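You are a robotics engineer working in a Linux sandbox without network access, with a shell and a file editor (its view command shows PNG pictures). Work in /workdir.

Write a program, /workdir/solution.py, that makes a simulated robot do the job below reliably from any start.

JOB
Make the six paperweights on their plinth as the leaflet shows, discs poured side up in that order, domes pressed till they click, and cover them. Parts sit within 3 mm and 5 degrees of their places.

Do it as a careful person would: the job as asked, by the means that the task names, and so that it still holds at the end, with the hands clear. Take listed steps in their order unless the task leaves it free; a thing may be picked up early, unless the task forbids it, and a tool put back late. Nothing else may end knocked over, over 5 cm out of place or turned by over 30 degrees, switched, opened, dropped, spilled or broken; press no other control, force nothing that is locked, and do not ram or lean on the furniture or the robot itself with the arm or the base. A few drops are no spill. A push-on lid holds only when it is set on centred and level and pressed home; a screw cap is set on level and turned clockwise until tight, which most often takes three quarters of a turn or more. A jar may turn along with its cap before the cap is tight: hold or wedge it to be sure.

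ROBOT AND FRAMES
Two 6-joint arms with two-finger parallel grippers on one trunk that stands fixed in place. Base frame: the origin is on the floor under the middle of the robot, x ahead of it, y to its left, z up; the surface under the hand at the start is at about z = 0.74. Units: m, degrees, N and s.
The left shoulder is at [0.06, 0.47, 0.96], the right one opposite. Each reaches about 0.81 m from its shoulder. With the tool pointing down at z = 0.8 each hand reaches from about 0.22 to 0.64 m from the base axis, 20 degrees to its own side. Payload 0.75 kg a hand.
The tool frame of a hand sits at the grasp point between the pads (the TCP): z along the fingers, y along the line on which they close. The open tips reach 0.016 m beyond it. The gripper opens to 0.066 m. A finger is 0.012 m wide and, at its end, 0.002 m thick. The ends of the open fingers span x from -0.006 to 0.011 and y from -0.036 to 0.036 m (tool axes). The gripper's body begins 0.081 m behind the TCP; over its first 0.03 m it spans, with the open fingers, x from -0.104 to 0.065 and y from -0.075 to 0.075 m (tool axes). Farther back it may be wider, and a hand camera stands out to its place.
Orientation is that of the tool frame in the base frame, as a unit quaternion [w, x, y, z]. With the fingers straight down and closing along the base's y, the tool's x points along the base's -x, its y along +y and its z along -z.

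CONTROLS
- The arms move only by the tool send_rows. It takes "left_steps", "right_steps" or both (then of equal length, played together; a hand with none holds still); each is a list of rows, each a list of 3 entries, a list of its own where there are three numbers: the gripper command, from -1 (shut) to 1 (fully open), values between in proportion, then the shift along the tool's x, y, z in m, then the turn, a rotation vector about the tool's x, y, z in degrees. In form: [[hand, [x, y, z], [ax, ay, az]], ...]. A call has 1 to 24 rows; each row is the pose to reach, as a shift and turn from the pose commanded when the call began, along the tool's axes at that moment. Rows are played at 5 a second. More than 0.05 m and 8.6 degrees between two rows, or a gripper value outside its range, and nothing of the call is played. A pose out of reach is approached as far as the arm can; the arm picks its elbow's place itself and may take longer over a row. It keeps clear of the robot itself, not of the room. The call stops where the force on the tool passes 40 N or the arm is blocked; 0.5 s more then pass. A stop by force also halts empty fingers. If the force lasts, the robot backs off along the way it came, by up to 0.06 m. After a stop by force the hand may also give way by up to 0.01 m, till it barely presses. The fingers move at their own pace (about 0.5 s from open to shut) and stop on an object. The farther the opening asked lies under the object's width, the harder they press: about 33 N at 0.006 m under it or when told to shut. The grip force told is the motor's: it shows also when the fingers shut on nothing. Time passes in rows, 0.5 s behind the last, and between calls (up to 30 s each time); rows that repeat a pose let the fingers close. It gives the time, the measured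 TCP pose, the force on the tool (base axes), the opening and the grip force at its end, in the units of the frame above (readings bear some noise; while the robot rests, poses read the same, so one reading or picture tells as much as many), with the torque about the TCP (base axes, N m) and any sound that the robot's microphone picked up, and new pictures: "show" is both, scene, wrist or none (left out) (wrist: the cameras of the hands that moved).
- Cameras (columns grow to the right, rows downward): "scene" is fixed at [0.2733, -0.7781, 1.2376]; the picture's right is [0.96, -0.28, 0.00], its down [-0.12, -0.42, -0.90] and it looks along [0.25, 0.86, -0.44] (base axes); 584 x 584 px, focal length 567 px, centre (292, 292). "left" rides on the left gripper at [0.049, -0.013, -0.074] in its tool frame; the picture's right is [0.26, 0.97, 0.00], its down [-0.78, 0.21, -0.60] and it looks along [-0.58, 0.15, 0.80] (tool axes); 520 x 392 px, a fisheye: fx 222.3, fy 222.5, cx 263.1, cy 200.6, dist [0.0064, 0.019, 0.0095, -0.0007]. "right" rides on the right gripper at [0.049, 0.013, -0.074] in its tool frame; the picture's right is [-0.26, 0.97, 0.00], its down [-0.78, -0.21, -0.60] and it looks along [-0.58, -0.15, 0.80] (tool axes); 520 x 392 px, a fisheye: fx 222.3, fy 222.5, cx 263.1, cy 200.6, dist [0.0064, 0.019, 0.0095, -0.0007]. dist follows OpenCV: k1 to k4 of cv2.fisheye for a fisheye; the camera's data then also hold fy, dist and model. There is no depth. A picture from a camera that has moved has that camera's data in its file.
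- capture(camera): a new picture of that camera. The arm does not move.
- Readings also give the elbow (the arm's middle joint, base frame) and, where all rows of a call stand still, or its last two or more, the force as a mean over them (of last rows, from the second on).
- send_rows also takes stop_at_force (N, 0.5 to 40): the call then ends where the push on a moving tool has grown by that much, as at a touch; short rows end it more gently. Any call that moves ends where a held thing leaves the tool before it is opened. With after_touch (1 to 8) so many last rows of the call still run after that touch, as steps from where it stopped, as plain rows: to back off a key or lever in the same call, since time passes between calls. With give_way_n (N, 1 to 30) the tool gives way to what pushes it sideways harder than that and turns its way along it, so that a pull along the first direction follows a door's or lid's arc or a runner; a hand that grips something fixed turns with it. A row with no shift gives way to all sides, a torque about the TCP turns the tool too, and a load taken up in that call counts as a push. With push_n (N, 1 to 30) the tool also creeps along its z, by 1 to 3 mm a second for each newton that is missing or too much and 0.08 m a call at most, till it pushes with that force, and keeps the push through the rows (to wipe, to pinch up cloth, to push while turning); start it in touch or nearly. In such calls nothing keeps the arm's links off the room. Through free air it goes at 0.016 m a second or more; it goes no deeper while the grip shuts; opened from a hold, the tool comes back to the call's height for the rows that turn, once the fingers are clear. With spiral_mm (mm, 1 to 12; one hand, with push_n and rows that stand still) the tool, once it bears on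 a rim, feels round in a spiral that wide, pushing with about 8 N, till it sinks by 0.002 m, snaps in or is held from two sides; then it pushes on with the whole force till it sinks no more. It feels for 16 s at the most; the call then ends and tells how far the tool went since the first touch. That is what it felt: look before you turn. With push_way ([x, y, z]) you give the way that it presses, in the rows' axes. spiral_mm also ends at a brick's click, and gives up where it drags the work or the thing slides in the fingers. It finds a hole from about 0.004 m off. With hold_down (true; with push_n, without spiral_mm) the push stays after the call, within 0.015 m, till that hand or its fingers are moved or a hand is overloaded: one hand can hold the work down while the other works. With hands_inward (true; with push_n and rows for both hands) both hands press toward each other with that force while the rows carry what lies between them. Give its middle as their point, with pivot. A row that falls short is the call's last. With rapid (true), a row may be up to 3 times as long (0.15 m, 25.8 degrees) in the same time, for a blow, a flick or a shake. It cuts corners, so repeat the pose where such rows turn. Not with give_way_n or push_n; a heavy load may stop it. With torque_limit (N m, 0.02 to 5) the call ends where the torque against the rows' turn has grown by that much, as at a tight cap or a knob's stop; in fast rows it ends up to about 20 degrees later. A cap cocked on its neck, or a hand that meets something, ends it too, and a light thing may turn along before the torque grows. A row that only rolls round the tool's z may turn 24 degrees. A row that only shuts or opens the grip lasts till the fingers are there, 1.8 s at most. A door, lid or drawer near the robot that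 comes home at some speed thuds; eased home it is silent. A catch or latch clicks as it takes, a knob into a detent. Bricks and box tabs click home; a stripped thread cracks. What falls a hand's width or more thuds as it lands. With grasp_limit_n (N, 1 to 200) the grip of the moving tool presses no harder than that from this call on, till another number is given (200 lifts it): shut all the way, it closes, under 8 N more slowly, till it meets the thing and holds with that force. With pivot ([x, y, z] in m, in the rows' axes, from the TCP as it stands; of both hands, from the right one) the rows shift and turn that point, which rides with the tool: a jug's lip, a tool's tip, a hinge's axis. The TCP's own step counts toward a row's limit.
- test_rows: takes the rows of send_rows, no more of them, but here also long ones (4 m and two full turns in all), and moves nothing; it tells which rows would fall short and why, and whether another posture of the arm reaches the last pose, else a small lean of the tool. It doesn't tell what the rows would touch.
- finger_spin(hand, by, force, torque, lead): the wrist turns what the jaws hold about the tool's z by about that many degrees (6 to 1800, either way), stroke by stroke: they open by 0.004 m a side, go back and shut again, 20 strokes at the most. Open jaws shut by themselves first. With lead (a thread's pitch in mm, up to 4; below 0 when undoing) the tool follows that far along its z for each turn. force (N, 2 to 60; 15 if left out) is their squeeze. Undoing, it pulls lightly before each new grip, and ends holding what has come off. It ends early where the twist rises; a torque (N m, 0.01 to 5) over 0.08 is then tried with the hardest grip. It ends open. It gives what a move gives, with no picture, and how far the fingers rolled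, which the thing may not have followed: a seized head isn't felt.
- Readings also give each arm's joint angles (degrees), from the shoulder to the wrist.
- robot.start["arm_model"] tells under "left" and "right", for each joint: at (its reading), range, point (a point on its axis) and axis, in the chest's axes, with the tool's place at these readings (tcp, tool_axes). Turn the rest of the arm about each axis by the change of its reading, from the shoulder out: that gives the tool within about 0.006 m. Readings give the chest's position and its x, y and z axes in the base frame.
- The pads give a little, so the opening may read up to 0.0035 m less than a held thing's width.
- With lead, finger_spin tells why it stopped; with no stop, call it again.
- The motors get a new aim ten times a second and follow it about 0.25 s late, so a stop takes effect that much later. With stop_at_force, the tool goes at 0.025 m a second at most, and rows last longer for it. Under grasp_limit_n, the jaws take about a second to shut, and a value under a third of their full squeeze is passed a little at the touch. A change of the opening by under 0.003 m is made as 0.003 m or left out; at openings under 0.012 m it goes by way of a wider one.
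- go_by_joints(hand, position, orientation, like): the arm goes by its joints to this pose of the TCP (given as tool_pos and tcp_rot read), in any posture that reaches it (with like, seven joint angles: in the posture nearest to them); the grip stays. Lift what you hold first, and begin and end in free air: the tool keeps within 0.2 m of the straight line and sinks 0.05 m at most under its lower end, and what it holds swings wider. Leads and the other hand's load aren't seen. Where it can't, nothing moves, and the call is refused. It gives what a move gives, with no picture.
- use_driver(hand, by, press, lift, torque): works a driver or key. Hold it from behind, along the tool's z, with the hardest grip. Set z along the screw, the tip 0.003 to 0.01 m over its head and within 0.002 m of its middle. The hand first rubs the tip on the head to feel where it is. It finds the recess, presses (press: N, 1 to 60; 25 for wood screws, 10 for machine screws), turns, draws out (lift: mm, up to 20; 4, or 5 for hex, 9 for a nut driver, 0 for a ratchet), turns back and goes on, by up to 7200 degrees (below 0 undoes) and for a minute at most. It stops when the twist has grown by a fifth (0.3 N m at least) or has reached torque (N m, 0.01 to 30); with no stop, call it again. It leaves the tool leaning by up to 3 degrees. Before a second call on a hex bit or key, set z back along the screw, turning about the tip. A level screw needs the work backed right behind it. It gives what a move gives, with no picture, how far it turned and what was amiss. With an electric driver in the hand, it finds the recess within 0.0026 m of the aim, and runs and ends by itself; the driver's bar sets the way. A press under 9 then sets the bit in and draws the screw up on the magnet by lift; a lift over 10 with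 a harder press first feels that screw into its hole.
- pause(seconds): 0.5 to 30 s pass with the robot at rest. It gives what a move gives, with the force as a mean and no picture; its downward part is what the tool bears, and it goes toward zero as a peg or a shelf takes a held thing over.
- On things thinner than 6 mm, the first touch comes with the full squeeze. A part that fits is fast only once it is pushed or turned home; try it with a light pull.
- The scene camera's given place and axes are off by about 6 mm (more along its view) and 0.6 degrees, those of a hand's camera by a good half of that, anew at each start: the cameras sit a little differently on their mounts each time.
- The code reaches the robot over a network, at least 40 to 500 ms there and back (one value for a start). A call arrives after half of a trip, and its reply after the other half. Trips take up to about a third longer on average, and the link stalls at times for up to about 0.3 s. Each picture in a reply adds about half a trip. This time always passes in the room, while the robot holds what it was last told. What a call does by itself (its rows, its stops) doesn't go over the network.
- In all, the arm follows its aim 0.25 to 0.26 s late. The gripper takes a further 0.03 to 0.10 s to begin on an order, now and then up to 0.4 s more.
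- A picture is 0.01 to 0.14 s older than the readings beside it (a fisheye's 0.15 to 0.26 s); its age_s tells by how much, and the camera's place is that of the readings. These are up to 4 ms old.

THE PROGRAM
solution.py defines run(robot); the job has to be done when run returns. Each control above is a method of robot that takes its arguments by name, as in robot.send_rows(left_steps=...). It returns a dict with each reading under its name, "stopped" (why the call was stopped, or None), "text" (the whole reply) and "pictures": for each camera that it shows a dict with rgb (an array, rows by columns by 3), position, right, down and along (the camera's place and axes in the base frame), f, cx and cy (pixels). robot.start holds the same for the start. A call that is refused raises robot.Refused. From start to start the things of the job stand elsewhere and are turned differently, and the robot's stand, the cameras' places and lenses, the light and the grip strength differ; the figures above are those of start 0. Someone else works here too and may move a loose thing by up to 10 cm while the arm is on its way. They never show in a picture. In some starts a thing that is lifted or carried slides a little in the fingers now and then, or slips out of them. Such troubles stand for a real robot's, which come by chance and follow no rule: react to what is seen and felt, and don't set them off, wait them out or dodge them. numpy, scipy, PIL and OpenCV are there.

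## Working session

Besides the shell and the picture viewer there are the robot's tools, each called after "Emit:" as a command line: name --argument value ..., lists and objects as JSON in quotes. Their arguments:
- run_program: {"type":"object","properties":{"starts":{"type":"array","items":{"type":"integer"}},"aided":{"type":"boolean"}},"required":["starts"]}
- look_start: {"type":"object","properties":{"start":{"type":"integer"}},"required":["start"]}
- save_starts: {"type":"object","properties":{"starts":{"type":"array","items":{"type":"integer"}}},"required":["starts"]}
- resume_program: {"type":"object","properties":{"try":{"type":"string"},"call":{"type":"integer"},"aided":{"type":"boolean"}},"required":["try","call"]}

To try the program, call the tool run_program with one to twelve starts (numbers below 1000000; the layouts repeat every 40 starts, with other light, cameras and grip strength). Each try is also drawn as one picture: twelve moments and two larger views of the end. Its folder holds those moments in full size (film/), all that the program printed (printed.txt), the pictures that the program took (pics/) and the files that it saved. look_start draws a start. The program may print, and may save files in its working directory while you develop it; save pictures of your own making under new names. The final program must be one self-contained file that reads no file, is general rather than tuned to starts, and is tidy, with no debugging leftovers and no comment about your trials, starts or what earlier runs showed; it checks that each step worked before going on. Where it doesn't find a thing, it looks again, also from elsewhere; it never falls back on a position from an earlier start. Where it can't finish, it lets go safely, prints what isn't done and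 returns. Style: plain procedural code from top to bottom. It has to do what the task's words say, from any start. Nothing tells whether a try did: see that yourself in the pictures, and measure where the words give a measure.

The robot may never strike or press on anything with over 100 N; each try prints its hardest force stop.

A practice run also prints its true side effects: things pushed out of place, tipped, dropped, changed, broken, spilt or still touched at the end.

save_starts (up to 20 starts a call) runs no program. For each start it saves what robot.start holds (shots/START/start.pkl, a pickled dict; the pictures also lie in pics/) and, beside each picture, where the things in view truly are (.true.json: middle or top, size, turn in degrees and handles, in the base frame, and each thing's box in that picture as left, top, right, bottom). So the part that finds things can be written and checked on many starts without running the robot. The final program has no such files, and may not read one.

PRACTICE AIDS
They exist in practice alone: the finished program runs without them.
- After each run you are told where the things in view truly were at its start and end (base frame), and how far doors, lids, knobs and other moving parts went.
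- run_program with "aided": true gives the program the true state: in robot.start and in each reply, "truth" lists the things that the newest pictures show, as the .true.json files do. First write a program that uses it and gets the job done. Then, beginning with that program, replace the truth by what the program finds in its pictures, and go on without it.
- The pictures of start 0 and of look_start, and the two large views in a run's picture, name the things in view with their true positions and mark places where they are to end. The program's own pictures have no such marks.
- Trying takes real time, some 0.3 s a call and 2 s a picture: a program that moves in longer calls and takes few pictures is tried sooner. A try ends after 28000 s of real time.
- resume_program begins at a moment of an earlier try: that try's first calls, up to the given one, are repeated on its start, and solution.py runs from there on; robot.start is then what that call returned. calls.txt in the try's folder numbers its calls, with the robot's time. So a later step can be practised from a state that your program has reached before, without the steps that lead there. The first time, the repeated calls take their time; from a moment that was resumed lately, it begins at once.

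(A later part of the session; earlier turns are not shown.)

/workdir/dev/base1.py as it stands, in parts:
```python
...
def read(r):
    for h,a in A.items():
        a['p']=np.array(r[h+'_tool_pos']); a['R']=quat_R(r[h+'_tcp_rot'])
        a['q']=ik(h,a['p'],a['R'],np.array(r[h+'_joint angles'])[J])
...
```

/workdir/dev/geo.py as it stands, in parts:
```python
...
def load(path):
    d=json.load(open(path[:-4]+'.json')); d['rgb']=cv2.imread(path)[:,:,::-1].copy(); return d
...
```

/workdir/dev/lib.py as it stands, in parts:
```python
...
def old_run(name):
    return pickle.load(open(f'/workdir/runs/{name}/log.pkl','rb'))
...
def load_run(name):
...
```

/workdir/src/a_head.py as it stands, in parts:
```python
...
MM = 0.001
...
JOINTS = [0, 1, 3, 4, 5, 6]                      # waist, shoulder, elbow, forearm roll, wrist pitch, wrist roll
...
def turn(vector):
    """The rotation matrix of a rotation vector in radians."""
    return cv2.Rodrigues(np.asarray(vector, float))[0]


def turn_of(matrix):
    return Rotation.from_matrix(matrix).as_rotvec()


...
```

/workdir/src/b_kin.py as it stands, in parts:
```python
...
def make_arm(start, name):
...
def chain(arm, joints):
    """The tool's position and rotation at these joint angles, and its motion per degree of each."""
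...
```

```bash
cd /workdir && grep -v "miss" runs/012_start3/log.txt | sed -n '/=====/,$p' | cut -c1-230
```

```text
c43 v14 ===== setting pink
c44 v15 survey setting ((setting [514.0 234.3 747.0] 0.477) (setting [552.8 169.0 747.7] 0.426) (setting [601.3 236.2 747.3] 0.462) (setting [625.4 170.9 745.4] 0.504) (setting [697.8 172.8 744.9] 0.527) (setting [679.4 310.3 750.
c45 v16 hover setting 0.585 192 [0.18 1.08 -0.32] [514.2 235.4 746.7] tilt 1.1 (-2.85e-15 4.0)
c47 v16 grasp [2.32 -1.28 2.39]
c50 v17    held 0.624 145 [0.64 0.50 19.7] tilt [2.06 0.41 -0.12]
c50 v17    plinth 0.687 113 [0.25 -0.64 0.19] tilt 0.343
c50 v17 gap setting pink [-0.94 0.63 24.1]
c52 v18    held 0.584 144 [0.68 0.57 19.5] tilt [0.67 -0.82 -0.02]
c52 v18    plinth 0.648 97 [-0.13 -0.49 -0.08] tilt 0.422
c52 v18 gap setting pink [-0.66 0.73 4.06]
c54 v19    held 0.55 142 [0.84 0.44 19.3] tilt [0.62 -1.67 -0.00]
c54 v19    plinth 0.597 96 [0.01 0.45 0.01] tilt 0.437
c54 v19 gap setting pink [-3.10 -0.96 3.26]
c56 v20    held 0.558 141 [1.01 0.36 19.2] tilt [0.22 -2.10 0.01]
c56 v20    plinth 0.672 96 [0.24 -0.33 0.23] tilt 0.422
c56 v20 gap setting pink [-2.97 -0.78 3.27]
c58 v21    held 0.563 141 [1.13 0.33 19.1] tilt [0.29 -1.34 -0.00]
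c58 v21    plinth 0.655 93 [0.06 0.05 -0.07] tilt 0.457
c58 v21 gap setting pink [-1.12 -0.91 2.80]
c60 v22    held 0.629 142 [0.83 0.49 19.4] tilt [0.49 -0.65 -0.02]
c60 v22    plinth 0.666 100 [0.17 0.10 -0.24] tilt 0.402
c60 v22 gap setting pink [0.78 -1.04 8.02]
c62 v23    held 0.601 142 [0.63 0.61 19.6] tilt [0.94 -0.75 -0.03]
c62 v23    plinth 0.635 100 [-0.26 0.08 -0.02] tilt 0.488
c62 v23 gap setting pink [-0.32 -0.39 4.39]
c63 v24    held 0.628 142 [0.78 0.64 19.5] tilt [1.04 0.21 -0.07]
c63 v24    plinth 0.649 96 [-0.06 -0.32 -0.02] tilt 0.424
c63 v24 gap setting pink [4.92 -0.28 4.17]
c65 v25    held 0.642 142 [0.76 0.58 19.5] tilt [0.87 -0.65 -0.03]
c65 v25    plinth 0.653 100 [0.04 0.16 0.33] tilt 0.221
c65 v25 gap setting pink [0.54 -1.34 5.60]
c67 v26    held 0.622 142 [0.90 0.53 19.4] tilt [0.59 -0.91 -0.02]
c67 v26    plinth 0.65 100 [-0.19 0.22 -0.23] tilt 0.338
c67 v26 gap setting pink [-0.05 -1.08 5.38]
c69 v27    held 0.627 142 [0.85 0.57 19.3] tilt [0.84 -0.68 -0.03]
c69 v27    plinth 0.635 101 [-0.01 -0.44 0.04] tilt 0.145
c69 v27 gap setting pink [0.26 -0.84 5.57]
c70 v28    held 0.593 141 [0.84 0.60 19.4] tilt [0.98 -0.76 -0.04]
c70 v28    plinth 0.652 96 [0.14 -0.07 -0.08] tilt 0.339
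c70 v28 gap setting pink [0.72 -1.12 2.73]
c72 v29    held 0.556 142 [1.05 0.49 19.3] tilt [0.56 -2.02 -0.00]
c72 v29    plinth 0.654 92 [0.12 0.22 0.06] tilt 0.299
c72 v29 gap setting pink [-1.73 0.06 3.60]
c74 v30    held 0.643 142 [1.06 0.50 19.2] tilt [0.54 -0.40 -0.03]
c74 v30    plinth 0.653 98 [-0.17 0.04 0.13] tilt 0.148
c74 v30 gap setting pink [3.89 -0.06 8.23]
c80 v30 SETBACK the setting does not go in
c82 v30 ===== setting pink
c83 v31 survey setting ((setting [517.5 232.9 747.9] 0.421) (setting [552.9 169.6 749.3] 0.459) (setting [626.1 170.7 746.1] 0.517) (setting [698.4 172.7 746.1] 0.539) (setting [602.2 236.6 746.4] 0.476) (setting [695.6 245.5 746.
c84 v32 hover setting 0.582 193 [-1.15 0.70 -0.97] [516.3 233.6 747.0] tilt 0.724 (-4.35e-15 4.0)
c86 v32 grasp [0.51 -0.42 0.31]
c89 v33    held 0.623 146 [3.15 0.35 21.8] tilt [0.42 -0.50 -0.03]
c89 v33    plinth 0.676 116 [0.01 0.20 -0.26] tilt 0.0315
c89 v33 gap setting pink [0.21 -1.87 23.9]
c91 v34    held 0.544 146 [3.37 0.43 21.4] tilt [0.44 -0.70 -0.02]
c91 v34    plinth 0.652 94 [-0.13 0.04 -0.02] tilt 0.48
c91 v34 gap setting pink [-1.70 0.54 3.97]
c93 v35    held 0.577 147 [3.15 0.54 21.7] tilt [0.70 -0.20 -0.05]
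c93 v35    plinth 0.641 100 [0.10 0.02 0.21] tilt 0.454
c93 v35 gap setting pink [-0.06 -1.04 4.75]
c95 v36    held 0.556 147 [3.20 0.46 21.7] tilt [0.60 -0.42 -0.04]
c95 v36    plinth 0.619 101 [-0.18 0.27 -0.23] tilt 0.45
c95 v36 gap setting pink [-0.42 0.13 1.54]
c96 v37    held 0.539 146 [3.41 0.50 21.5] tilt [0.83 -0.30 -0.06]
c96 v37    plinth 0.661 99 [0.21 -0.60 0.40] tilt 0.248
c96 v37 gap setting pink [0.88 -0.10 0.48]
c99 v38    plinth 0.543 220 [-0.19 -0.26 0.38] tilt 0.533
c99 v38 placed setting pink 0.563 175 [-0.16 -0.52 0.78] tilt 1.0 setting
c99 v38    foot [0.20 -0.14 0.00]
c99 v38 ===== setting blue
c100 v39 survey setting ((setting [552.2 169.8 748.7] 0.433) (setting [696.9 173.3 745.2] 0.527) (setting [601.0 236.7 747.7] 0.46) (setting [624.5 171.7 747.1] 0.505) (setting [694.7 245.4 744.6] 0.523))
c101 v40 hover setting 0.585 192 [0.87 -1.15 -1.31] [553.1 168.7 747.4] tilt 1.2 (-1.28e-15 4.0)
c103 v40 grasp [0.21 -1.13 1.36]
c106 v41    held 0.545 147 [3.70 0.32 20.9] tilt [1.18 0.44 -0.08]
c106 v41    plinth 0.665 208 [-0.34 2.23 -0.85] tilt 0.127
c106 v41 gap setting blue [5.26 0.44 29.0]
c108 v42    held 0.573 148 [3.80 0.43 20.8] tilt [0.14 0.13 -0.01]
c108 v42    plinth 0.604 189 [-0.09 0.08 0.07] tilt 0.102
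c108 v42 gap setting blue [0.26 -1.43 5.51]
c110 v43    held 0.531 148 [3.72 0.38 20.8] tilt [0.40 -0.37 -0.02]
c110 v43    plinth 0.618 183 [-0.14 -0.06 -0.02] tilt 0.289
c110 v43 gap setting blue [-1.81 0.71 3.82]
c112 v44    held 0.564 148 [3.85 0.44 20.7] tilt [0.65 -0.19 -0.04]
c112 v44    plinth 0.62 192 [-0.08 -0.03 0.05] tilt 0.0875
c112 v44 gap setting blue [-0.34 -1.62 5.32]
c114 v45    held 0.564 148 [3.78 0.42 20.8] tilt [0.14 0.74 -0.02]
c114 v45    plinth 0.633 191 [-0.06 -0.01 -0.37] tilt 0.184
c114 v45 gap setting blue [1.90 0.13 8.17]
c116 v46    held 0.581 148 [3.77 0.35 20.8] tilt [0.07 -0.04 -0.00]
c116 v46    plinth 0.611 191 [0.28 -0.00 0.57] tilt 0.222
c116 v46 gap setting blue [0.06 0.16 4.62]
c117 v47    held 0.538 148 [3.58 0.36 21.0] tilt [0.44 0.53 -0.04]
c117 v47    plinth 0.616 182 [0.04 -0.18 -0.52] tilt 0.117
c117 v47 gap setting blue [0.93 0.03 1.15]
c120 v48    plinth 0.613 341 [-0.12 0.15 0.75] tilt 0.339
c120 v48 placed setting blue 0.565 175 [0.16 0.31 -0.10] tilt 1.5 setting
c120 v48    foot [0.29 0.03 0.00]
c120 v48 ===== setting yellow
c121 v49 survey setting ((setting [680.8 312.3 747.7] 0.392) (setting [600.6 237.0 748.6] 0.446) (setting [697.1 173.7 744.8] 0.527) (setting [624.5 171.9 746.9] 0.487))
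c122 v50 hover setting 0.525 192 [2.20 -1.20 -1.45] [602.8 235.8 747.2] tilt 0.581 (-2.57e-16 4.0)
c124 v50 grasp [-1.27 -0.32 -0.35]
c127 v51    held 0.551 151 [4.67 0.41 22.9] tilt [0.22 0.68 -0.02]
c127 v51    plinth 0.683 181 [-0.56 0.98 -1.29] tilt 0.472
c127 v51 gap setting yellow [2.67 -1.93 30.2]
c129 v52    held 0.542 153 [4.46 0.43 23.0] tilt [0.10 0.65 -0.01]
c129 v52    plinth 0.7 157 [-0.18 -0.09 0.41] tilt 0.421
c129 v52 gap setting yellow [-1.09 0.40 5.21]
c131 v53    held 0.563 152 [4.87 0.47 22.7] tilt [0.48 0.37 -0.04]
c131 v53    plinth 0.682 165 [0.06 -0.08 -0.06] tilt 0.276
c131 v53 gap setting yellow [0.66 0.26 5.88]
c133 v54    held 0.512 151 [4.95 0.38 22.6] tilt [-0.21 -0.78 0.02]
c133 v54    plinth 0.668 156 [-0.03 0.25 0.26] tilt 0.521
c133 v54 gap setting yellow [-2.25 -0.81 3.47]
c135 v55    held 0.48 151 [4.86 0.44 22.6] tilt [-0.58 -1.15 0.05]
c135 v55    plinth 0.638 161 [0.00 -0.24 -0.04] tilt 0.438
c135 v55 gap setting yellow [-2.16 0.11 4.31]
c137 v56    held 0.555 151 [4.89 0.43 22.6] tilt [0.03 0.44 -0.01]
c137 v56    plinth 0.648 176 [0.07 -0.12 0.15] tilt 0.34
c137 v56 gap setting yellow [1.39 0.13 6.57]
c139 v57    held 0.537 151 [4.69 0.50 22.9] tilt [0.01 -0.06 0.00]
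c139 v57    plinth 0.649 172 [-0.04 0.21 0.11] tilt 0.238
c139 v57 gap setting yellow [-0.26 -0.57 4.87]
c140 v58    held 0.507 152 [4.98 0.40 22.5] tilt [0.23 -0.41 -0.01]
c140 v58    plinth 0.628 161 [-0.09 -0.02 -0.23] tilt 0.307
c140 v58 gap setting yellow [-1.14 -0.77 0.12]
c143 v59    plinth 0.529 350 [0.17 0.18 -0.90] tilt 0.612
c143 v59 placed setting yellow 0.548 173 [-0.97 -1.12 1.22] tilt 2.1 setting
c143 v59    foot [-0.33 -0.47 0.01]
c144 v59 ===== disc pink
c145 v60 survey pink ((blue [598.1 -227.9 754.2] 0.675) (yellow [598.3 -290.4 753.4] 0.65) (teal [540.3 -353.2 753.7] 0.708) (purple [540.1 -227.6 753.7] 0.617) (pink [540.4 -290.8 753.7] 0.607) (orange [598.4 -352.6 754.3] 0.643)
c146 v61 hover pink 0.719 69 [2.45 0.63 0.41] [542.9 -290.2 754.1] tilt 0.308 (1.64e-16 4.0)
c148 v61 grasp [-1.08 1.24 0.27]
c151 v62    held 0.693 43 [2.72 -0.71 18.6] tilt [0.19 2.04 -0.00]
c151 v62    plinth 0.596 168 [0.99 0.04 -1.28] tilt 0.386
c151 v62 gap disc pink [0.61 0.14 31.1]
c153 v63    held 0.691 43 [3.21 -0.75 17.8] tilt [-1.00 -0.80 0.05]
c153 v63    plinth 0.589 147 [0.18 0.64 -0.46] tilt 0.288
c153 v63 gap disc pink [2.09 -1.13 11.6]
c155 v64    held 0.695 43 [3.35 -0.69 17.4] tilt [-1.06 -1.44 0.04]
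c155 v64    plinth 0.587 145 [0.06 -0.16 0.18] tilt 0.171
c155 v64 gap disc pink [0.07 0.62 9.99]
c156 v65    held 0.693 42 [3.52 -0.63 17.3] tilt [-1.06 -1.91 0.05]
c156 v65    plinth 0.623 142 [0.22 -0.05 0.03] tilt 0.248
c156 v65 gap disc pink [0.47 -0.29 8.83]
c158 v66    held 0.651 42 [3.41 -0.73 17.4] tilt [-1.05 -2.42 0.04]
c158 v66    plinth 0.63 130 [-0.08 0.06 0.13] tilt 0.298
c158 v66 gap disc pink [-1.48 -0.21 8.40]
c160 v67    held 0.68 43 [3.35 -0.75 17.4] tilt [-1.10 -1.77 0.05]
c160 v67    plinth 0.634 130 [-0.11 -0.09 0.28] tilt 0.459
c160 v67 gap disc pink [-1.24 0.04 8.07]
c162 v68    held 0.696 41 [3.55 -0.61 17.2] tilt [-1.11 -1.45 0.06]
c162 v68    plinth 0.603 149 [0.36 -0.09 -0.33] tilt 0.281
c162 v68 gap disc pink [1.38 0.82 9.93]
c164 v69    held 0.731 42 [3.51 -0.65 17.3] tilt [-1.05 -1.47 0.05]
c164 v69    plinth 0.6 139 [-0.40 0.12 -0.13] tilt 0.104
c164 v69 gap disc pink [0.51 -2.01 9.29]
c166 v70    held 0.727 41 [3.64 -0.58 17.1] tilt [-0.95 -1.90 0.05]
c166 v70    plinth 0.592 141 [-0.08 0.12 0.15] tilt 0.299
c166 v70 gap disc pink [0.83 -0.77 9.88]
c168 v71    held 0.712 41 [3.58 -0.71 17.1] tilt [-1.09 -2.35 0.06]
c168 v71    plinth 0.605 138 [0.25 -0.32 -0.24] tilt 0.127
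c168 v71 gap disc pink [-0.82 -0.22 9.03]
c169 v72    held 0.708 42 [3.63 -0.61 17.0] tilt [-0.86 -1.45 0.04]
c169 v72    plinth 0.61 141 [0.12 0.44 0.44] tilt 0.276
c169 v72 gap disc pink [1.06 -0.08 8.74]
c171 v73    held 0.69 42 [3.46 -0.64 17.3] tilt [-0.74 -2.15 0.04]
c171 v73    plinth 0.608 141 [0.12 -0.43 -0.54] tilt 0.126
c171 v73 gap disc pink [-0.32 0.06 8.94]
c172 v74    held 0.695 43 [3.24 -0.66 17.7] tilt [-0.79 -1.16 0.03]
c172 v74    plinth 0.611 141 [-0.35 0.10 0.33] tilt 0.397
c172 v74 gap disc pink [0.78 -0.17 7.83]
c174 v75    held 0.72 41 [3.44 -0.59 17.4] tilt [-1.10 -1.25 0.05]
c174 v75    plinth 0.591 140 [0.02 0.30 -0.24] tilt 0.0246
c174 v75 gap disc pink [0.73 -1.21 10.0]
c176 v76    held 0.634 43 [3.65 -0.77 16.9] tilt [-1.10 -2.46 0.05]
c176 v76    plinth 0.65 130 [-0.02 -0.27 0.30] tilt 0.431
c176 v76 gap disc pink [-1.33 0.41 8.53]
c182 v76 SETBACK the disc does not go in
c184 v76 ===== disc pink
c185 v77 survey pink ((pink [335.2 -211.2 754.6] 0.522) (purple [494.5 -59.6 756.5] 0.522) (teal [541.2 -353.8 754.6] 0.749))
c186 v78 hover pink 0.513 56 [2.10 0.69 -7.10] [337.3 -210.5 747.5] tilt 15.1 (1.07e-14 4.0)
c187 v79 hover pink 0.478 69 [1.30 -0.57 -1.05] [338.6 -211.1 746.5] tilt 6.5 (-15.1 12.7)
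c187 v79 SETBACK the disc is not where it was seen
c189 v79 ===== disc pink
c190 v80 survey pink ((yellow [599.4 -290.4 753.4] 0.663) (blue [598.6 -227.8 754.5] 0.716) (teal [541.4 -353.5 752.6] 0.713) (purple [541.1 -227.6 752.7] 0.621) (orange [599.7 -352.8 753.8] 0.637))
c191 v81 survey pink ((yellow [599.4 -288.5 753.1] 0.781) (blue [598.9 -225.2 752.9] 0.732) (yellow [771.1 -281.2 755.3] 0.563) (orange [600.0 -352.6 753.4] 0.728))
c192 v82 survey pink ((teal [541.6 -351.4 755.6] 0.655) (yellow [599.8 -288.8 754.6] 0.695) (blue [600.9 -224.3 752.6] 0.787) (purple [542.2 -225.0 753.4] 0.747) (orange [599.9 -351.6 755.0] 0.621))
c193 v83 survey pink ((pink [336.3 -211.4 755.1] 0.564) (teal [541.7 -352.9 754.1] 0.72) (purple [541.0 -228.6 755.0] 0.77) (blue [599.0 -228.0 754.1] 0.783) (yellow [598.5 -290.3 754.6] 0.663) (orange [585.1 -348.4 756.5] 0.51))
c194 v84 survey pink ((blue [600.1 -230.7 752.5] 0.779) (purple [541.1 -230.6 753.2] 0.71) (purple [501.6 -50.2 756.4] 0.544) (yellow [599.1 -292.3 754.3] 0.592))
c195 v85 survey pink ((blue [598.8 -228.6 753.4] 0.692))
c196 v86 survey pink ((pink [333.7 -210.8 754.8] 0.563))
```

```bash
cd /workdir && cat > dev/an5.py <<'E'
exec(open('/workdir/dev/lib.py').read())
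V,K=load_run(sys.argv[1]); M=[k for k in K if k['tag']=='move' and k['hand']==sys.argv[2]]
a,b=int(sys.argv[3]),int(sys.argv[4])
prev=None
for m in M:
    if prev is not None and a<=m['n']<=b:
        dj=m['joints']-prev['joints']; da=m['aim']-prev['aim']; lag=m['aim']-m['joints']
        print('v%d'%m['n'],' | '.join('%6.2f %6.2f %5.2f'%(da[i],dj[i],lag[i]) for i in (0,1,2,4)))
    prev=m
E
echo "per joint (waist, shoulder, elbow, wristpitch): d_aim d_joint lag"; python3 dev/an5.py 012_start3 left 16 58
```

```text
per joint (waist, shoulder, elbow, wristpitch): d_aim d_joint lag
v16  -0.68  -0.46 -0.19 |   1.94   1.75  0.61 |   0.63   0.76  0.15 |  -2.68  -2.77 -0.07
v16   0.43   0.22  0.02 |   1.03   1.25  0.39 |   0.00   0.14  0.00 |  -0.98  -0.79 -0.27
v16  -0.20  -0.06 -0.12 |  -4.85  -3.15 -1.31 |  -0.98  -0.26 -0.72 |   4.16   3.65  0.24
v16  38.98  39.05 -0.19 |  18.41  16.41  0.69 | -34.14 -34.22 -0.64 |  17.66  17.43  0.47
v17  -1.24  -1.35 -0.09 |   1.60   1.78  0.51 |  -1.52  -1.74 -0.42 |  -0.42   0.13 -0.08
v17   1.13   0.78  0.27 |   0.95   1.48 -0.01 |   0.00  -0.85  0.43 |  -0.05   0.38 -0.51
v18  -0.65  -0.25 -0.12 |  -2.30  -0.13 -2.19 |   0.00  -1.04  1.47 |   1.66   2.17 -1.02
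v18   0.69   0.37  0.19 |   2.46   0.17  0.10 |   0.00   1.19  0.29 |  -0.99  -1.69 -0.31
v19  -0.71  -0.34 -0.18 |  -2.71  -0.52 -2.09 |   0.00  -1.01  1.30 |  -0.19   0.37 -0.87
v19   0.67   0.31  0.18 |   2.66   0.75 -0.18 |   0.00   0.50  0.79 |   0.31  -0.10 -0.46
v20  -0.72  -0.46 -0.08 |  -2.62  -0.93 -1.87 |   0.00  -0.20  0.99 |   0.00   0.07 -0.53
v20   0.70   0.50  0.11 |   2.51   0.88 -0.24 |   0.00   0.46  0.54 |  -0.40  -0.88 -0.05
v21  -0.68  -0.43 -0.13 |  -2.63  -0.82 -2.05 |   0.00  -0.25  0.78 |   0.53   1.08 -0.61
v21   0.67   0.38  0.15 |   2.43   0.41 -0.02 |   0.00   0.02  0.77 |  -1.12  -0.82 -0.90
v22  -0.72  -0.48 -0.09 |  -2.23  -0.30 -1.96 |   0.00  -0.33  1.10 |   1.03   0.65 -0.51
v22   0.68   0.44  0.15 |   2.44   0.35  0.13 |   0.00   0.85  0.25 |  -0.73  -0.98 -0.27
v23   0.00   0.06  0.09 |   0.41   0.38  0.16 |   0.00  -0.59  0.83 |  -1.23  -1.07 -0.43
v24  -0.58  -0.38 -0.10 |  -2.60  -0.68 -1.75 |   0.00   0.43  0.40 |   2.27   1.77  0.06
v24   0.66   0.43  0.12 |   2.06   0.52 -0.21 |   0.00  -0.45  0.86 |  -1.27  -0.41 -0.79
v25  -0.73  -0.48 -0.12 |  -2.15  -0.57 -1.80 |   0.00   0.36  0.50 |   1.29   0.50  0.00
v25   0.65   0.46  0.08 |   2.12   0.37 -0.05 |   0.00   0.11  0.39 |  -1.21  -0.77 -0.44
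v26  -0.69  -0.37 -0.24 |  -2.41  -0.55 -1.91 |   0.00  -0.71  1.09 |   0.97   1.08 -0.55
v26   0.67   0.41  0.03 |   2.65   0.59  0.15 |   0.00   0.58  0.51 |  -0.65  -1.10 -0.10
v27   0.00   0.04 -0.01 |   0.58   0.33  0.39 |   0.00  -0.09  0.60 |  -1.19  -0.34 -0.95
v28  -0.67  -0.50 -0.18 |  -2.81  -0.08 -2.34 |   0.00  -1.11  1.72 |   1.52   1.32 -0.75
v28   0.67   0.32  0.17 |   2.39   0.19 -0.13 |   0.00   0.69  1.03 |   0.20  -0.23 -0.32
v29  -0.67  -0.38 -0.12 |  -2.72  -0.76 -2.09 |   0.00   0.49  0.54 |  -0.01   0.20 -0.53
v29   0.73   0.42  0.19 |   2.07   0.34 -0.36 |   0.00  -0.45  0.99 |  -1.46  -1.32 -0.68
v30  -0.65  -0.36 -0.10 |  -2.10  -0.59 -1.87 |   0.00   0.14  0.85 |   1.68   1.14 -0.14
v30   0.68   0.42  0.16 |   2.39   0.69 -0.17 |   0.00   0.10  0.76 |  -0.98  -0.55 -0.57
v30 -39.00 -38.47 -0.37 | -18.23 -18.94  0.54 |  37.28  38.30 -0.26 | -21.30 -21.91  0.03
v30  -0.20  -0.24 -0.33 |   1.68   1.80  0.41 |   0.00  -0.00 -0.25 |  -1.31  -1.56  0.28
v30   0.00  -0.22 -0.11 |  -5.40  -3.58 -1.42 |  -1.31  -1.39 -0.17 |   4.71   4.92  0.07
v30   0.00  -0.05 -0.07 |  -3.23  -3.26 -1.39 |  -2.20  -1.84 -0.54 |   4.95   4.67  0.35
v30  -1.44  -1.51  0.01 |  -4.14  -3.92 -1.60 | -12.29 -13.26  0.44 |  13.63  14.42 -0.44
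v31   2.10   2.08  0.03 |  10.27   8.24  0.43 |  13.86  13.91  0.38 | -18.07 -18.26 -0.25
v32  -0.51  -0.29 -0.20 |   2.20   2.03  0.60 |   0.66   0.92  0.12 |  -2.74  -2.78 -0.20
v32  -0.12  -0.03 -0.29 |   1.01   1.12  0.49 |   0.00   0.06  0.06 |  -1.35  -1.27 -0.29
v32   0.00  -0.18 -0.12 |  -4.89  -3.12 -1.28 |  -0.73  -0.15 -0.52 |   4.11   3.56  0.26
v32  39.11  39.05 -0.06 |  18.23  16.68  0.27 | -33.70 -34.69  0.47 |  17.47  17.75 -0.02
v33  -0.93  -0.69 -0.30 |   0.25   0.34  0.18 |   1.90   1.76  0.61 |  -2.65  -2.59 -0.09
v33   0.84   0.30  0.24 |   0.77   0.88  0.07 |   0.00  -0.29  0.90 |  -0.45   0.07 -0.61
v34  -0.67  -0.37 -0.07 |  -2.43  -0.82 -1.53 |   0.00   0.61  0.29 |   1.23   0.81 -0.19
v34   0.74   0.58  0.09 |   2.07   0.96 -0.42 |   0.00  -1.01  1.30 |  -1.59  -0.75 -1.03
v35  -0.67  -0.36 -0.22 |  -1.87  -0.32 -1.97 |   0.00   0.20  1.10 |   1.45   1.32 -0.90
v35   0.59   0.19  0.18 |   2.02   0.11 -0.06 |   0.00   0.82  0.29 |  -1.62  -2.33 -0.19
v36   0.00   0.08  0.10 |   0.26   0.55 -0.35 |   0.00  -0.86  1.15 |  -0.71   0.12 -1.02
v37   0.00   0.20 -0.10 |  -4.16  -2.54 -1.97 |  -2.89  -2.58  0.83 |   5.05   4.53 -0.50
v38 -41.04 -41.03 -0.11 | -16.28 -18.43  0.18 |  11.06  12.16 -0.27 |   3.92   3.42 -0.01
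v39   6.62   6.60 -0.09 |  15.58  15.64  0.13 |  -1.60  -2.58  0.71 |  -9.70  -9.29 -0.42
v40  -0.50  -0.35 -0.24 |   2.37   2.40  0.09 |  -0.80  -0.58  0.49 |  -2.11  -1.65 -0.88
v40   0.41   0.20 -0.02 |   1.14   1.31 -0.08 |   0.00  -0.07  0.56 |  -0.59  -0.77 -0.70
v40   0.00  -0.01 -0.02 |  -4.33  -2.77 -1.65 |  -1.22  -0.30 -0.36 |   3.79   3.14 -0.05
v40  32.29  32.32 -0.05 | -10.00 -11.76  0.11 |  21.26  20.02  0.88 |  -9.32  -8.98 -0.39
v41  -1.10  -0.93 -0.22 |   0.86   0.59  0.37 |   1.64   1.93  0.59 |  -2.30  -2.46 -0.24
v41   1.06   0.68  0.16 |   0.88   0.91  0.35 |   0.00   0.20  0.39 |  -0.69  -0.92 -0.01
v42  -0.86  -0.61 -0.09 |  -2.51  -0.69 -1.48 |   0.00   0.08  0.31 |   1.04   0.83  0.20
v42   0.69   0.45  0.15 |   2.38   0.71  0.19 |   0.00   0.20  0.11 |  -1.26  -0.75 -0.31
v43  -0.59  -0.38 -0.07 |  -2.63  -0.86 -1.57 |   0.00  -0.18  0.29 |   0.81   0.65 -0.15
v43   0.76   0.64  0.05 |   2.51   0.72  0.22 |   0.00   0.18  0.11 |  -0.87  -0.94 -0.07
v44  -0.76  -0.60 -0.11 |  -2.51  -0.89 -1.40 |   0.00  -0.08  0.18 |   0.92   0.95 -0.09
v44   0.69   0.37  0.21 |   2.57   0.71  0.47 |   0.00  -0.11  0.30 |  -1.19  -1.02 -0.27
v45  -0.67  -0.33 -0.13 |  -2.25  -0.42 -1.36 |   0.00  -0.03  0.33 |   1.31   1.23 -0.18
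v45   0.66   0.31  0.22 |   2.42   0.79  0.27 |   0.00  -0.06  0.40 |  -1.26  -0.94 -0.50
v46   0.00  -0.01  0.24 |   0.70   0.46  0.51 |   0.00  -0.05  0.45 |  -0.56  -0.55 -0.51
v47   0.00   0.15  0.08 |  -5.19  -3.01 -1.66 |  -1.51  -1.14  0.08 |   4.68   4.06  0.11
v48 -38.64 -38.76  0.20 |  -1.60  -3.12 -0.14 | -18.18 -18.43  0.33 |  17.67  18.25 -0.47
v49  -1.67  -1.23 -0.24 |  18.72  18.49  0.09 |  -8.02  -8.43  0.75 |  -6.74  -6.81 -0.41
v50  -0.14  -0.15 -0.23 |   2.72   2.71  0.10 |  -1.70  -1.02  0.06 |  -1.61  -1.65 -0.38
v50  -0.26  -0.25 -0.24 |   0.90   1.10 -0.10 |   0.00  -0.44  0.50 |  -0.77  -0.61 -0.54
v50   0.00  -0.18 -0.06 |  -4.17  -2.34 -1.93 |  -1.26  -0.94  0.18 |   3.86   3.32  0.00
v50  37.55  37.66 -0.17 | -24.93 -27.27  0.41 |  49.70  49.29  0.58 | -22.88 -22.67 -0.21
v51  -0.97  -0.94 -0.19 |   1.72   1.51  0.63 |   0.56   0.76  0.38 |  -1.86  -1.92 -0.15
v51   0.81   0.63 -0.01 |   1.01   1.07  0.56 |   0.00   0.19  0.20 |  -1.02  -0.86 -0.31
v52  -0.62  -0.45 -0.19 |  -2.66  -0.98 -1.11 |   0.00  -0.08  0.28 |   0.95   0.50  0.13
v52   0.77   0.40  0.18 |   2.66   0.88  0.67 |   0.00   0.22  0.05 |  -1.06  -1.27  0.35
v53  -0.71  -0.30 -0.23 |  -2.58  -0.87 -1.04 |   0.00   0.11 -0.06 |   1.08   0.92  0.51
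v53   0.73   0.39  0.12 |   2.54   1.10  0.40 |   0.00  -0.05 -0.01 |  -1.37  -0.45 -0.41
v54  -0.80  -0.45 -0.24 |  -2.72  -0.95 -1.38 |   0.00  -0.20  0.18 |   1.00   0.80 -0.21
v54   0.75   0.38  0.13 |   2.57   0.95  0.24 |   0.00  -0.05  0.23 |  -0.90  -0.41 -0.70
v55  -0.71  -0.33 -0.24 |  -2.66  -0.95 -1.47 |   0.00  -0.25  0.48 |   0.93   0.70 -0.47
v55   0.74   0.33  0.16 |   2.66   0.72  0.47 |   0.00   0.16  0.32 |  -0.83  -1.31  0.01
v56  -0.72  -0.32 -0.24 |  -2.54  -0.95 -1.12 |   0.00   0.22  0.09 |   1.23   0.64  0.61
v56   0.73   0.41  0.09 |   2.59   1.05  0.42 |   0.00  -0.17  0.27 |  -1.29  -0.28 -0.40
v57   0.00   0.03  0.06 |   0.84   0.62  0.64 |   0.00   0.19  0.07 |  -0.61  -0.75 -0.26
v58   0.00   0.12 -0.06 |  -5.57  -3.63 -1.31 |  -1.21  -1.20  0.06 |   5.52   5.40 -0.14
```

```bash
cd /workdir && python3 - <<'E'
exec(open('/workdir/dev/lib.py').read())
np.set_printoptions(precision=5)
for r in ('009_start9','010_start9'):
    L=old_run(r); print(r,type(L),len(L))
    e=L[5]; print(type(e), e.keys() if hasattr(e,'keys') else [type(x) for x in e])
S=pickle.load(open('shots/3/start.pkl','rb'))
print({k:v for k,v in S.items() if k not in ('pictures','arm_model','text')})
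print(S['pictures']['left']['position'],S['pictures']['left']['right'])
E
cat dev/base1.py | head -60
```

```text
009_start9 <class 'tuple'> 2
import numpy as np, pickle, cv2
from scipy.spatial.transform import Rotation as Rot
LOG=open('log.txt','w')
np.set_printoptions(precision=2,suppress=True,linewidth=200)
def say(*a): print(*a,file=LOG,flush=True)
def quat_R(q):
    return Rot.from_quat([q[1],q[2],q[3],q[0]]).as_matrix()
DOWN=np.diag([-1.,1.,-1.])
def ori(yaw,tilt=0):
    return Rot.from_euler('z',yaw,degrees=True).as_matrix()@Rot.from_euler('y',-tilt,degrees=True).as_matrix()@DOWN
J=[0,1,3,4,5,6]
A={}
def rodr(v): return cv2.Rodrigues(np.asarray(v,float))[0]
def chain(hand,q):
    m=A[hand]['model']; R=np.eye(3); t=np.array([0,0,0.96]); ax=[]; pt=[]
    for j,a in zip(J,q):
        w=np.array(m['axis'][j],float); w/=np.linalg.norm(w); o=np.array(m['point'][j])
        ax.append(R@w); pt.append(R@o+t)
        T=rodr(w*np.radians(a-m['at'][j])); t=t+R@(o-T@o); R=R@T
    p=R@m['tcp']+t; ax=np.array(ax)
    return p,R@A[hand]['R0'],np.radians(np.vstack([np.cross(ax,p-np.array(pt)).T,ax.T]))
def fk(hand,q): return chain(hand,q)[:2]
def ik(hand,p,R,q):
    q=np.array(q,float)
    for _ in range(40):
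        a,B,Jm=chain(hand,q); e=np.r_[p-a,Rot.from_matrix(R@B.T).as_rotvec()]
        if np.abs(e).max()<1e-6: break
        s=np.linalg.lstsq(Jm,e,rcond=None)[0]; q+=s/max(1,np.abs(s).max()/15)
    return q
SH={'left':np.array([0.06,0.47]),'right':np.array([0.06,-0.47])}
def radial(hand,p):
    d=np.array(p[:2])-SH[hand]; return np.degrees(np.arctan2(d[1],d[0]))
log=[]
def read(r):
    for h,a in A.items():
        a['p']=np.array(r[h+'_tool_pos']); a['R']=quat_R(r[h+'_tcp_rot'])
        a['q']=ik(h,a['p'],a['R'],np.array(r[h+'_joint angles'])[J])
def init(robot):
    s=robot.start
    for h in ('left','right'):
        m=s['arm_model'][h]; u,_,vt=np.linalg.svd(np.array(m['tool_axes']).T)
        A[h]=dict(model=m,R0=u@vt,g=1,bias=np.array([0,0.55,-0.2,0,0.1,0]),band=np.array([0.2,0.85,0.5,0.3,0.3,0.3]))
    read(s)
    for a in A.values(): a['qc']=a['q'].copy()
def send(robot,hand,qs,gs,show='none',tag='',**kw):
    a=A[hand]
    for i in range(0,len(qs),24):
        p0,R0=fk(hand,a['qc']); rows=[]
        for q,g in zip(qs[i:i+24],gs[i:i+24]):
            p,R=fk(hand,q); rows.append([float(g),(R0.T@(p-p0)).tolist(),Rot.from_matrix(R0.T@R).as_rotvec(degrees=True).tolist()])
        r=robot.send_rows(**{hand+'_steps':rows},show=show if i+24>=len(qs) else 'none',**kw)
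        a['qc']=np.array(q); a['g']=g; read(r)
    r=dict(r); r.update(hand=hand,qc=a['qc'],q=a['q'],tag=tag); log.append(r)
    return r
def go(robot,hand,p,R,g=None,show='none',step=0.025,tag='',learn=True,**kw):
    a=A[hand]; g=a['g'] if g is None else g; p=np.array(p,float)
    rv=Rot.from_matrix(R@a['R'].T).as_rotvec(); d=p-a['p']
    n=int(max(2,np.ceil(np.linalg.norm(d)/step),np.ceil(np.linalg.norm(rv)/0.1)))
    fr=list(np.arange(1,n+1)/n)
    if np.linalg.norm(d)/n>0.008: fr=fr[:-1]+[1-0.4/n,1-0.12/n,1]Traceback (most recent call last):
  File "<stdin>", line 5, in <module>
IndexError: tuple index out of range
```

```bash
cd /workdir && python3 - <<'E'
exec(open('/workdir/dev/lib.py').read())
np.set_printoptions(precision=5)
S=pickle.load(open('shots/3/start.pkl','rb'))
print({k:v for k,v in S.items() if k not in ('pictures','arm_model','text')})
print(S['pictures']['left']['position'],S['pictures']['left']['right'])
np.set_printoptions(precision=2)
for r in ('010_start9',):
    L=old_run(r); print([type(x) for x in L]); log=[x for x in L if isinstance(x,list)][0]
    for e in log[-45:]:
        h=e['hand']; raw=np.array(e[h+'_joint angles'])[JOINTS]
        print(e['tag'],raw,'solved-raw',e['q']-raw,'aim-raw',e['qc']-raw)
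E
```

```text
{'stopped': None, 'clock': 0.0, 'left_tool_pos': [0.3463, 0.064, 0.9871], 'left_tcp_rot': [-0.005, 0.003, 1.0, 0.008], 'left_contact_force': [0.4, -0.8, 0.3], 'left_wrist_torque': [0.02, 0.0, 0.0], 'left_opening': 0.0659, 'left_gripper_force': 0.0, 'left_joint angles': [54.8, 29.8, 0.0, 61.1, 0.0, 90.3, 54.5], 'left_elbow': [0.176, 0.3058, 1.191], 'right_tool_pos': [0.4096, -0.2624, 0.9806], 'right_tcp_rot': [-0.005, -0.002, 1.0, -0.004], 'right_contact_force': [0.5, -0.4, 0.7], 'right_wrist_torque': [-0.01, 0.0, 0.0], 'right_opening': 0.0659, 'right_gripper_force': 0.1, 'right_joint angles': [30.8, 11.0, 0.0, 91.0, -0.1, 78.7, 30.5], 'right_elbow': [0.16, -0.411, 1.2431], 'chest position': [0.0, -0.0002, 0.96], 'chest axes': [[1.0, 0.0, 0.0], [0.0, 1.0, 0.0], [0.0, 0.0, 1.0]]}
[0.2981 0.0498 1.0607] [-0.2496  0.9682  0.0185]
[<class 'dict'>, <class 'list'>]
 [59.2 42.3 72.8 -0.2 66.9 -0.3] solved-raw [ 0.01  0.03 -0.01 -0.03 -0.01 -0.03] aim-raw [ 0.03 -1.36  0.66 -0.1  -0.66 -0.04]
 [59.2 42.3 72.8 -0.2 66.9 -0.3] solved-raw [ 0.02  0.   -0.   -0.03  0.   -0.02] aim-raw [ 0.03 -1.47  0.88 -0.1  -0.76 -0.04]
 [59.2 42.3 73.1 -0.2 66.7 -0.3] solved-raw [ 0.04 -0.12  0.21 -0.03 -0.19  0.  ] aim-raw [ 0.03 -1.59  0.79 -0.1  -0.66 -0.04]
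 [59.2 42.1 73.5 -0.2 66.6 -0.3] solved-raw [ 0.05  0.05 -0.15 -0.07  0.06  0.03] aim-raw [ 0.03 -1.5   0.61 -0.1  -0.66 -0.04]
 [59.2 42.1 73.5 -0.2 66.6 -0.3] solved-raw [ 0.03 -0.07  0.05 -0.03 -0.18 -0.  ] aim-raw [ 0.03 -1.62  0.83 -0.1  -0.76 -0.04]
 [59.2 41.9 73.8 -0.3 66.3 -0.3] solved-raw [ 0.05 -0.01  0.09  0.07 -0.07  0.02] aim-raw [ 0.03 -1.53  0.74  0.   -0.56 -0.04]
 [59.2 41.9 73.9 -0.3 66.3 -0.3] solved-raw [ 0.05 -0.02 -0.01  0.07 -0.06  0.02] aim-raw [ 0.03 -1.65  0.86  0.   -0.67 -0.04]
 [59.2 41.7 74.2 -0.3 66.1 -0.3] solved-raw [ 0.04 -0.01 -0.    0.07  0.02  0.01] aim-raw [ 0.03 -1.56  0.77  0.   -0.57 -0.04]
 [59.2 41.5 74.5 -0.3 66.  -0.3] solved-raw [ 0.05  0.06  0.06  0.07 -0.11  0.01] aim-raw [ 0.03 -1.47  0.68  0.   -0.56 -0.04]
 [59.3 41.4 74.8 -0.3 65.8 -0.3] solved-raw [-0.08 -0.01 -0.01  0.07  0.02 -0.01] aim-raw [-0.07 -1.49  0.6  -0.   -0.46 -0.04]
 [59.3 41.3 74.9 -0.3 65.8 -0.3] solved-raw [-0.07  0.07 -0.09  0.07  0.03  0.  ] aim-raw [-0.07 -1.5   0.71 -0.   -0.56 -0.04]
 [59.3 41.2 75.2 -0.3 65.7 -0.3] solved-raw [-0.07 -0.04 -0.03  0.07 -0.02 -0.  ] aim-raw [-0.07 -1.51  0.62 -0.   -0.56 -0.04]
 [59.3 41.1 75.2 -0.3 65.7 -0.3] solved-raw [-0.07  0.05 -0.04  0.07 -0.01 -0.  ] aim-raw [-0.07 -1.52  0.83 -0.   -0.66 -0.04]
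 [59.3 41.  75.6 -0.3 65.4 -0.3] solved-raw [-0.04  0.02 -0.02  0.07  0.    0.03] aim-raw [-0.07 -1.54  0.64 -0.   -0.46 -0.04]
 [59.3 40.9 75.6 -0.3 65.4 -0.3] solved-raw [-0.04  0.08  0.01  0.07  0.01  0.03] aim-raw [-0.07 -1.55  0.85 -0.   -0.56 -0.04]
 [59.3 40.8 75.9 -0.3 65.3 -0.3] solved-raw [-0.07  0.   -0.03  0.07  0.03  0.  ] aim-raw [-0.07 -1.56  0.76 -0.   -0.55 -0.04]
 [59.3 40.6 76.2 -0.3 65.2 -0.3] solved-raw [-0.05 -0.01  0.07  0.07 -0.05  0.02] aim-raw [-0.07 -1.47  0.66 -0.   -0.55 -0.04]
 [59.3 40.5 76.5 -0.3 65.  -0.3] solved-raw [-0.05  0.   -0.02  0.07  0.02  0.02] aim-raw [-0.07 -1.48  0.57 -0.   -0.45 -0.04]
 [59.3 40.3 76.7 -0.3 65.  -0.3] solved-raw [-0.04  0.04 -0.02  0.07 -0.02  0.03] aim-raw [-0.07 -1.39  0.58 -0.   -0.54 -0.04]
 [59.3 40.2 76.8 -0.3 65.  -0.3] solved-raw [-0.05  0.05 -0.03  0.07 -0.01  0.02] aim-raw [-0.07 -1.4   0.69 -0.   -0.64 -0.04]
 [59.3 40.2 76.8 -0.3 65.  -0.3] solved-raw [-0.05  0.04 -0.03  0.07 -0.    0.02] aim-raw [-0.07 -1.51  0.89 -0.   -0.74 -0.04]
 [59.3 40.2 76.8 -0.3 64.9 -0.3] solved-raw [-0.08 -0.02  0.06  0.12 -0.09 -0.03] aim-raw [-0.07 -1.46  0.92 -0.   -0.72 -0.03]
 [59.3 40.2 77.  -0.3 64.8 -0.3] solved-raw [-0.05  0.02 -0.09  0.07  0.07  0.02] aim-raw [-0.07 -1.4   0.74 -0.   -0.7  -0.03]
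 [59.3 40.2 77.  -0.3 64.8 -0.3] solved-raw [-0.05  0.01 -0.09  0.07  0.09  0.02] aim-raw [-0.07 -1.35  0.77 -0.   -0.78 -0.03]
 [59.3 40.1 77.  -0.3 64.6 -0.3] solved-raw [-0.05  0.03  0.04  0.05 -0.03  0.03] aim-raw [-0.07 -1.19  0.79 -0.   -0.66 -0.03]
 [59.3 40.1 77.  -0.3 64.6 -0.3] solved-raw [-0.05 -0.    0.09  0.05 -0.04  0.03] aim-raw [-0.07 -1.14  0.82 -0.   -0.74 -0.03]
 [59.3 40.1 77.1 -0.3 64.6 -0.3] solved-raw [-0.05  0.01 -0.06  0.05 -0.    0.03] aim-raw [-0.07 -1.08  0.74 -0.   -0.82 -0.03]
 [59.3 40.1 77.2 -0.3 64.3 -0.3] solved-raw [-0.04 -0.06  0.05  0.04 -0.1   0.05] aim-raw [-0.07 -1.03  0.67 -0.   -0.6  -0.03]
 [59.3 40.1 77.2 -0.3 64.3 -0.3] solved-raw [-0.04 -0.07  0.08  0.04 -0.12  0.04] aim-raw [-0.07 -0.97  0.69 -0.   -0.68 -0.03]
 [59.3 40.1 77.5 -0.3 64.1 -0.3] solved-raw [-0.04 -0.09  0.12  0.1  -0.14  0.02] aim-raw [-0.07 -0.92  0.42 -0.   -0.56 -0.03]
 [59.3 40.  77.5 -0.3 63.9 -0.3] solved-raw [-0.02  0.04  0.04  0.04  0.02  0.07] aim-raw [-0.07 -0.76  0.44 -0.   -0.43 -0.03]
 [59.3 40.  77.6 -0.3 63.9 -0.3] solved-raw [-0.01  0.03 -0.05  0.04  0.01  0.08] aim-raw [-0.07 -0.7   0.36 -0.   -0.51 -0.03]
 [59.3 40.  77.6 -0.3 63.8 -0.3] solved-raw [-0.02  0.04 -0.06  0.04  0.12  0.07] aim-raw [-0.07 -0.65  0.39 -0.01 -0.49 -0.03]
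 [59.3 40.  77.6 -0.3 63.8 -0.3] solved-raw [-0.02  0.04 -0.06  0.04  0.12  0.07] aim-raw [-0.07 -0.59  0.41 -0.01 -0.57 -0.03]
 [59.3 40.  77.6 -0.3 63.8 -0.3] solved-raw [-0.    0.09 -0.15  0.04  0.16  0.09] aim-raw [-0.07 -0.54  0.43 -0.01 -0.65 -0.03]
 [59.3 40.  77.6 -0.3 63.6 -0.3] solved-raw [-0.01  0.01  0.02  0.02  0.01  0.09] aim-raw [-0.07 -0.48  0.45 -0.01 -0.53 -0.03]
 [59.3 40.  77.7 -0.3 63.6 -0.3] solved-raw [-0.03  0.04 -0.07  0.09  0.06  0.04] aim-raw [-0.07 -0.42  0.38 -0.01 -0.61 -0.03]
 [59.3 40.  77.7 -0.3 63.6 -0.3] solved-raw [-0.04 -0.04  0.09  0.14 -0.17  0.01] aim-raw [-0.07 -0.37  0.4  -0.01 -0.69 -0.03]
 [59.3 40.  77.8 -0.3 63.4 -0.3] solved-raw [-0.05 -0.07  0.    0.07 -0.05  0.03] aim-raw [-0.07 -0.31  0.32 -0.01 -0.57 -0.03]
 [59.3 40.  77.8 -0.3 63.4 -0.3] solved-raw [-0.06 -0.09  0.03  0.07 -0.07  0.02] aim-raw [-0.07 -0.25  0.34 -0.01 -0.65 -0.03]
 [59.3 40.  77.8 -0.3 63.3 -0.3] solved-raw [-0.06 -0.05 -0.01  0.07  0.04  0.02] aim-raw [-0.07 -0.19  0.36 -0.01 -0.62 -0.03]
 [59.3 40.  77.8 -0.3 63.3 -0.3] solved-raw [-0.05 -0.04 -0.04  0.07  0.06  0.02] aim-raw [-0.07 -0.14  0.38 -0.01 -0.7  -0.03]
 [59.3 40.  77.8 -0.3 63.1 -0.3] solved-raw [-0.05 -0.06  0.08  0.06 -0.09  0.03] aim-raw [-0.07 -0.08  0.4  -0.01 -0.58 -0.02]
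 [59.3 40.  77.8 -0.3 63.1 -0.3] solved-raw [-0.04 -0.08  0.13  0.06 -0.12  0.04] aim-raw [-0.07 -0.08  0.4  -0.01 -0.58 -0.02]
 [59.3 40.  77.8 -0.3 63.1 -0.3] solved-raw [-0.04 -0.07  0.13  0.06 -0.14  0.04] aim-raw [-0.07 -0.08  0.4  -0.01 -0.58 -0.02]
```

```bash
cd /workdir && cat > dev/an6.py <<'E'
exec(open('/workdir/dev/lib.py').read())
np.set_printoptions(precision=3)
L=old_run('010_start9'); log=[x for x in L if isinstance(x,list)][0]; S=[x for x in L if isinstance(x,dict)][0]
S=pickle.load(open('shots/9/start.pkl','rb'))
print(S['arm_model']['left'])
arm=make_arm(S,'left')
def elbow(arm,j):
    p=arm['point'][2]
    for i in (1,0): p=turn(arm['axis'][i]*np.radians(j[i]-arm['zero'][i]))@(p-arm['point'][i])+arm['point'][i]
    return p+arm['chest']
rows=[]
for e in log:
    h=e['hand']
    if h!='left': continue
    raw=np.array(e[h+'_joint angles'])[JOINTS]; R=Rotation.from_quat(np.roll(e[h+'_tcp_rot'],-1)).as_matrix()
    def res(j):
        p,r,_=chain(arm,j)
        return np.r_[(j-raw)/0.03,(p-e[h+'_tool_pos'])/MM/0.1,(elbow(arm,j)-e[h+'_elbow'])/MM/0.1,np.degrees(turn_of(r@R.T))/0.04]
    a=least_squares(res,raw); rows.append(np.r_[a.fun*np.r_[[0.03]*6,[0.1]*6,[0.04]*3]])
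    if len(rows)%12==0: print(raw,rows[-1], e[h+'_elbow'])
rows=np.array(rows); print(len(rows)); print('mean',rows.mean(0)); print('std',rows.std(0)); print('dstd',np.diff(rows,axis=0).std(0)/1.414)
E
python3 dev/an6.py
```

```text
{'at': [60.39, 15.31, 0.0, 68.81, 0.05, 96.74, 60.17], 'range': [[-175.0, 175.0], [-104.0, 70.0], [0.0, 0.0], [2.0, 178.0], [-175.0, 175.0], [-105.0, 126.0], [-175.0, 175.0]], 'point': [[0.06, 0.47, -0.048], [0.06, 0.47, 0.0], [0.06, 0.47, 0.0], [0.1275, 0.3512, 0.2736], [0.2258, 0.1782, 0.2941], [0.2749, 0.0918, 0.3044], [0.2741, 0.0931, 0.1996]], 'axis': [[0.0, 0.0, -1.0], [0.8694, 0.494, 0.0], [0.0, 0.0, 0.0], [0.8694, 0.494, 0.0], [-0.4914, 0.8649, -0.1025], [0.8695, 0.494, -0.0009], [0.0082, -0.0126, 0.9999]], 'slides': [False, False, False, False, False, False, False], 'tcp': [0.2734, 0.0943, 0.1047], 'tool_axes': [[-1.0, 0.0032, 0.0075], [0.0033, 0.9999, 0.0126], [-0.0074, 0.0126, -0.9999]]}
[59.1 40.5 73.9 -0.2 66.2 -0.4] [ 0.01  -0.036  0.01   0.006 -0.011  0.021 -0.127  0.183  0.148 -0.017  0.254 -0.624 -0.089 -0.056 -0.038] [0.183, 0.2638, 1.1501]
[59.2 41.9 71.3 -0.2 67.5 -0.3] [-0.043 -0.042  0.012 -0.021  0.    -0.031 -0.068 -0.044  0.025 -0.057  0.054 -0.219  0.016 -0.025  0.055] [0.1852, 0.26, 1.1438]
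[59.2 42.5 70.7 -0.2 67.7 -0.3] [-0.008 -0.043 -0.003 -0.021  0.023 -0.019 -0.116 -0.052 -0.052  0.089  0.241 -0.183 -0.019 -0.062  0.033] [0.1859, 0.2581, 1.1412]
[59.2 42.1 73.5 -0.2 66.6 -0.3] [ 0.031 -0.034 -0.035 -0.044 -0.032  0.001 -0.196  0.129  0.094  0.211  0.221 -0.308 -0.068 -0.007 -0.001] [0.185, 0.2591, 1.143]
[59.3 40.8 75.9 -0.3 65.3 -0.3] [-0.068 -0.028 -0.004  0.019  0.     0.009 -0.059  0.039  0.022  0.063 -0.282  0.082 -0.008 -0.058 -0.017] [0.183, 0.2632, 1.1481]
[59.3 40.1 77.2 -0.3 64.3 -0.3] [-0.056 -0.027 -0.025  0.024 -0.021  0.013  0.031  0.026 -0.005 -0.162 -0.116  0.008  0.036  0.006 -0.024] [0.182, 0.265, 1.1511]
[59.3 40.  77.8 -0.3 63.4 -0.3] [-0.066 -0.049 -0.038  0.033 -0.007  0.009  0.047  0.005 -0.085 -0.435  0.256 -0.283  0.038 -0.016 -0.017] [0.1821, 0.265, 1.1519]
89
mean [-0.031 -0.005 -0.014  0.011 -0.006  0.001 -0.006  0.058  0.004 -0.228  0.126 -0.197 -0.014 -0.015 -0.002]
std [0.029 0.036 0.03  0.029 0.02  0.016 0.11  0.075 0.093 0.246 0.216 0.199 0.04  0.036 0.028]
dstd [0.011 0.031 0.028 0.013 0.017 0.006 0.069 0.063 0.084 0.137 0.185 0.168 0.03  0.025 0.011]
```

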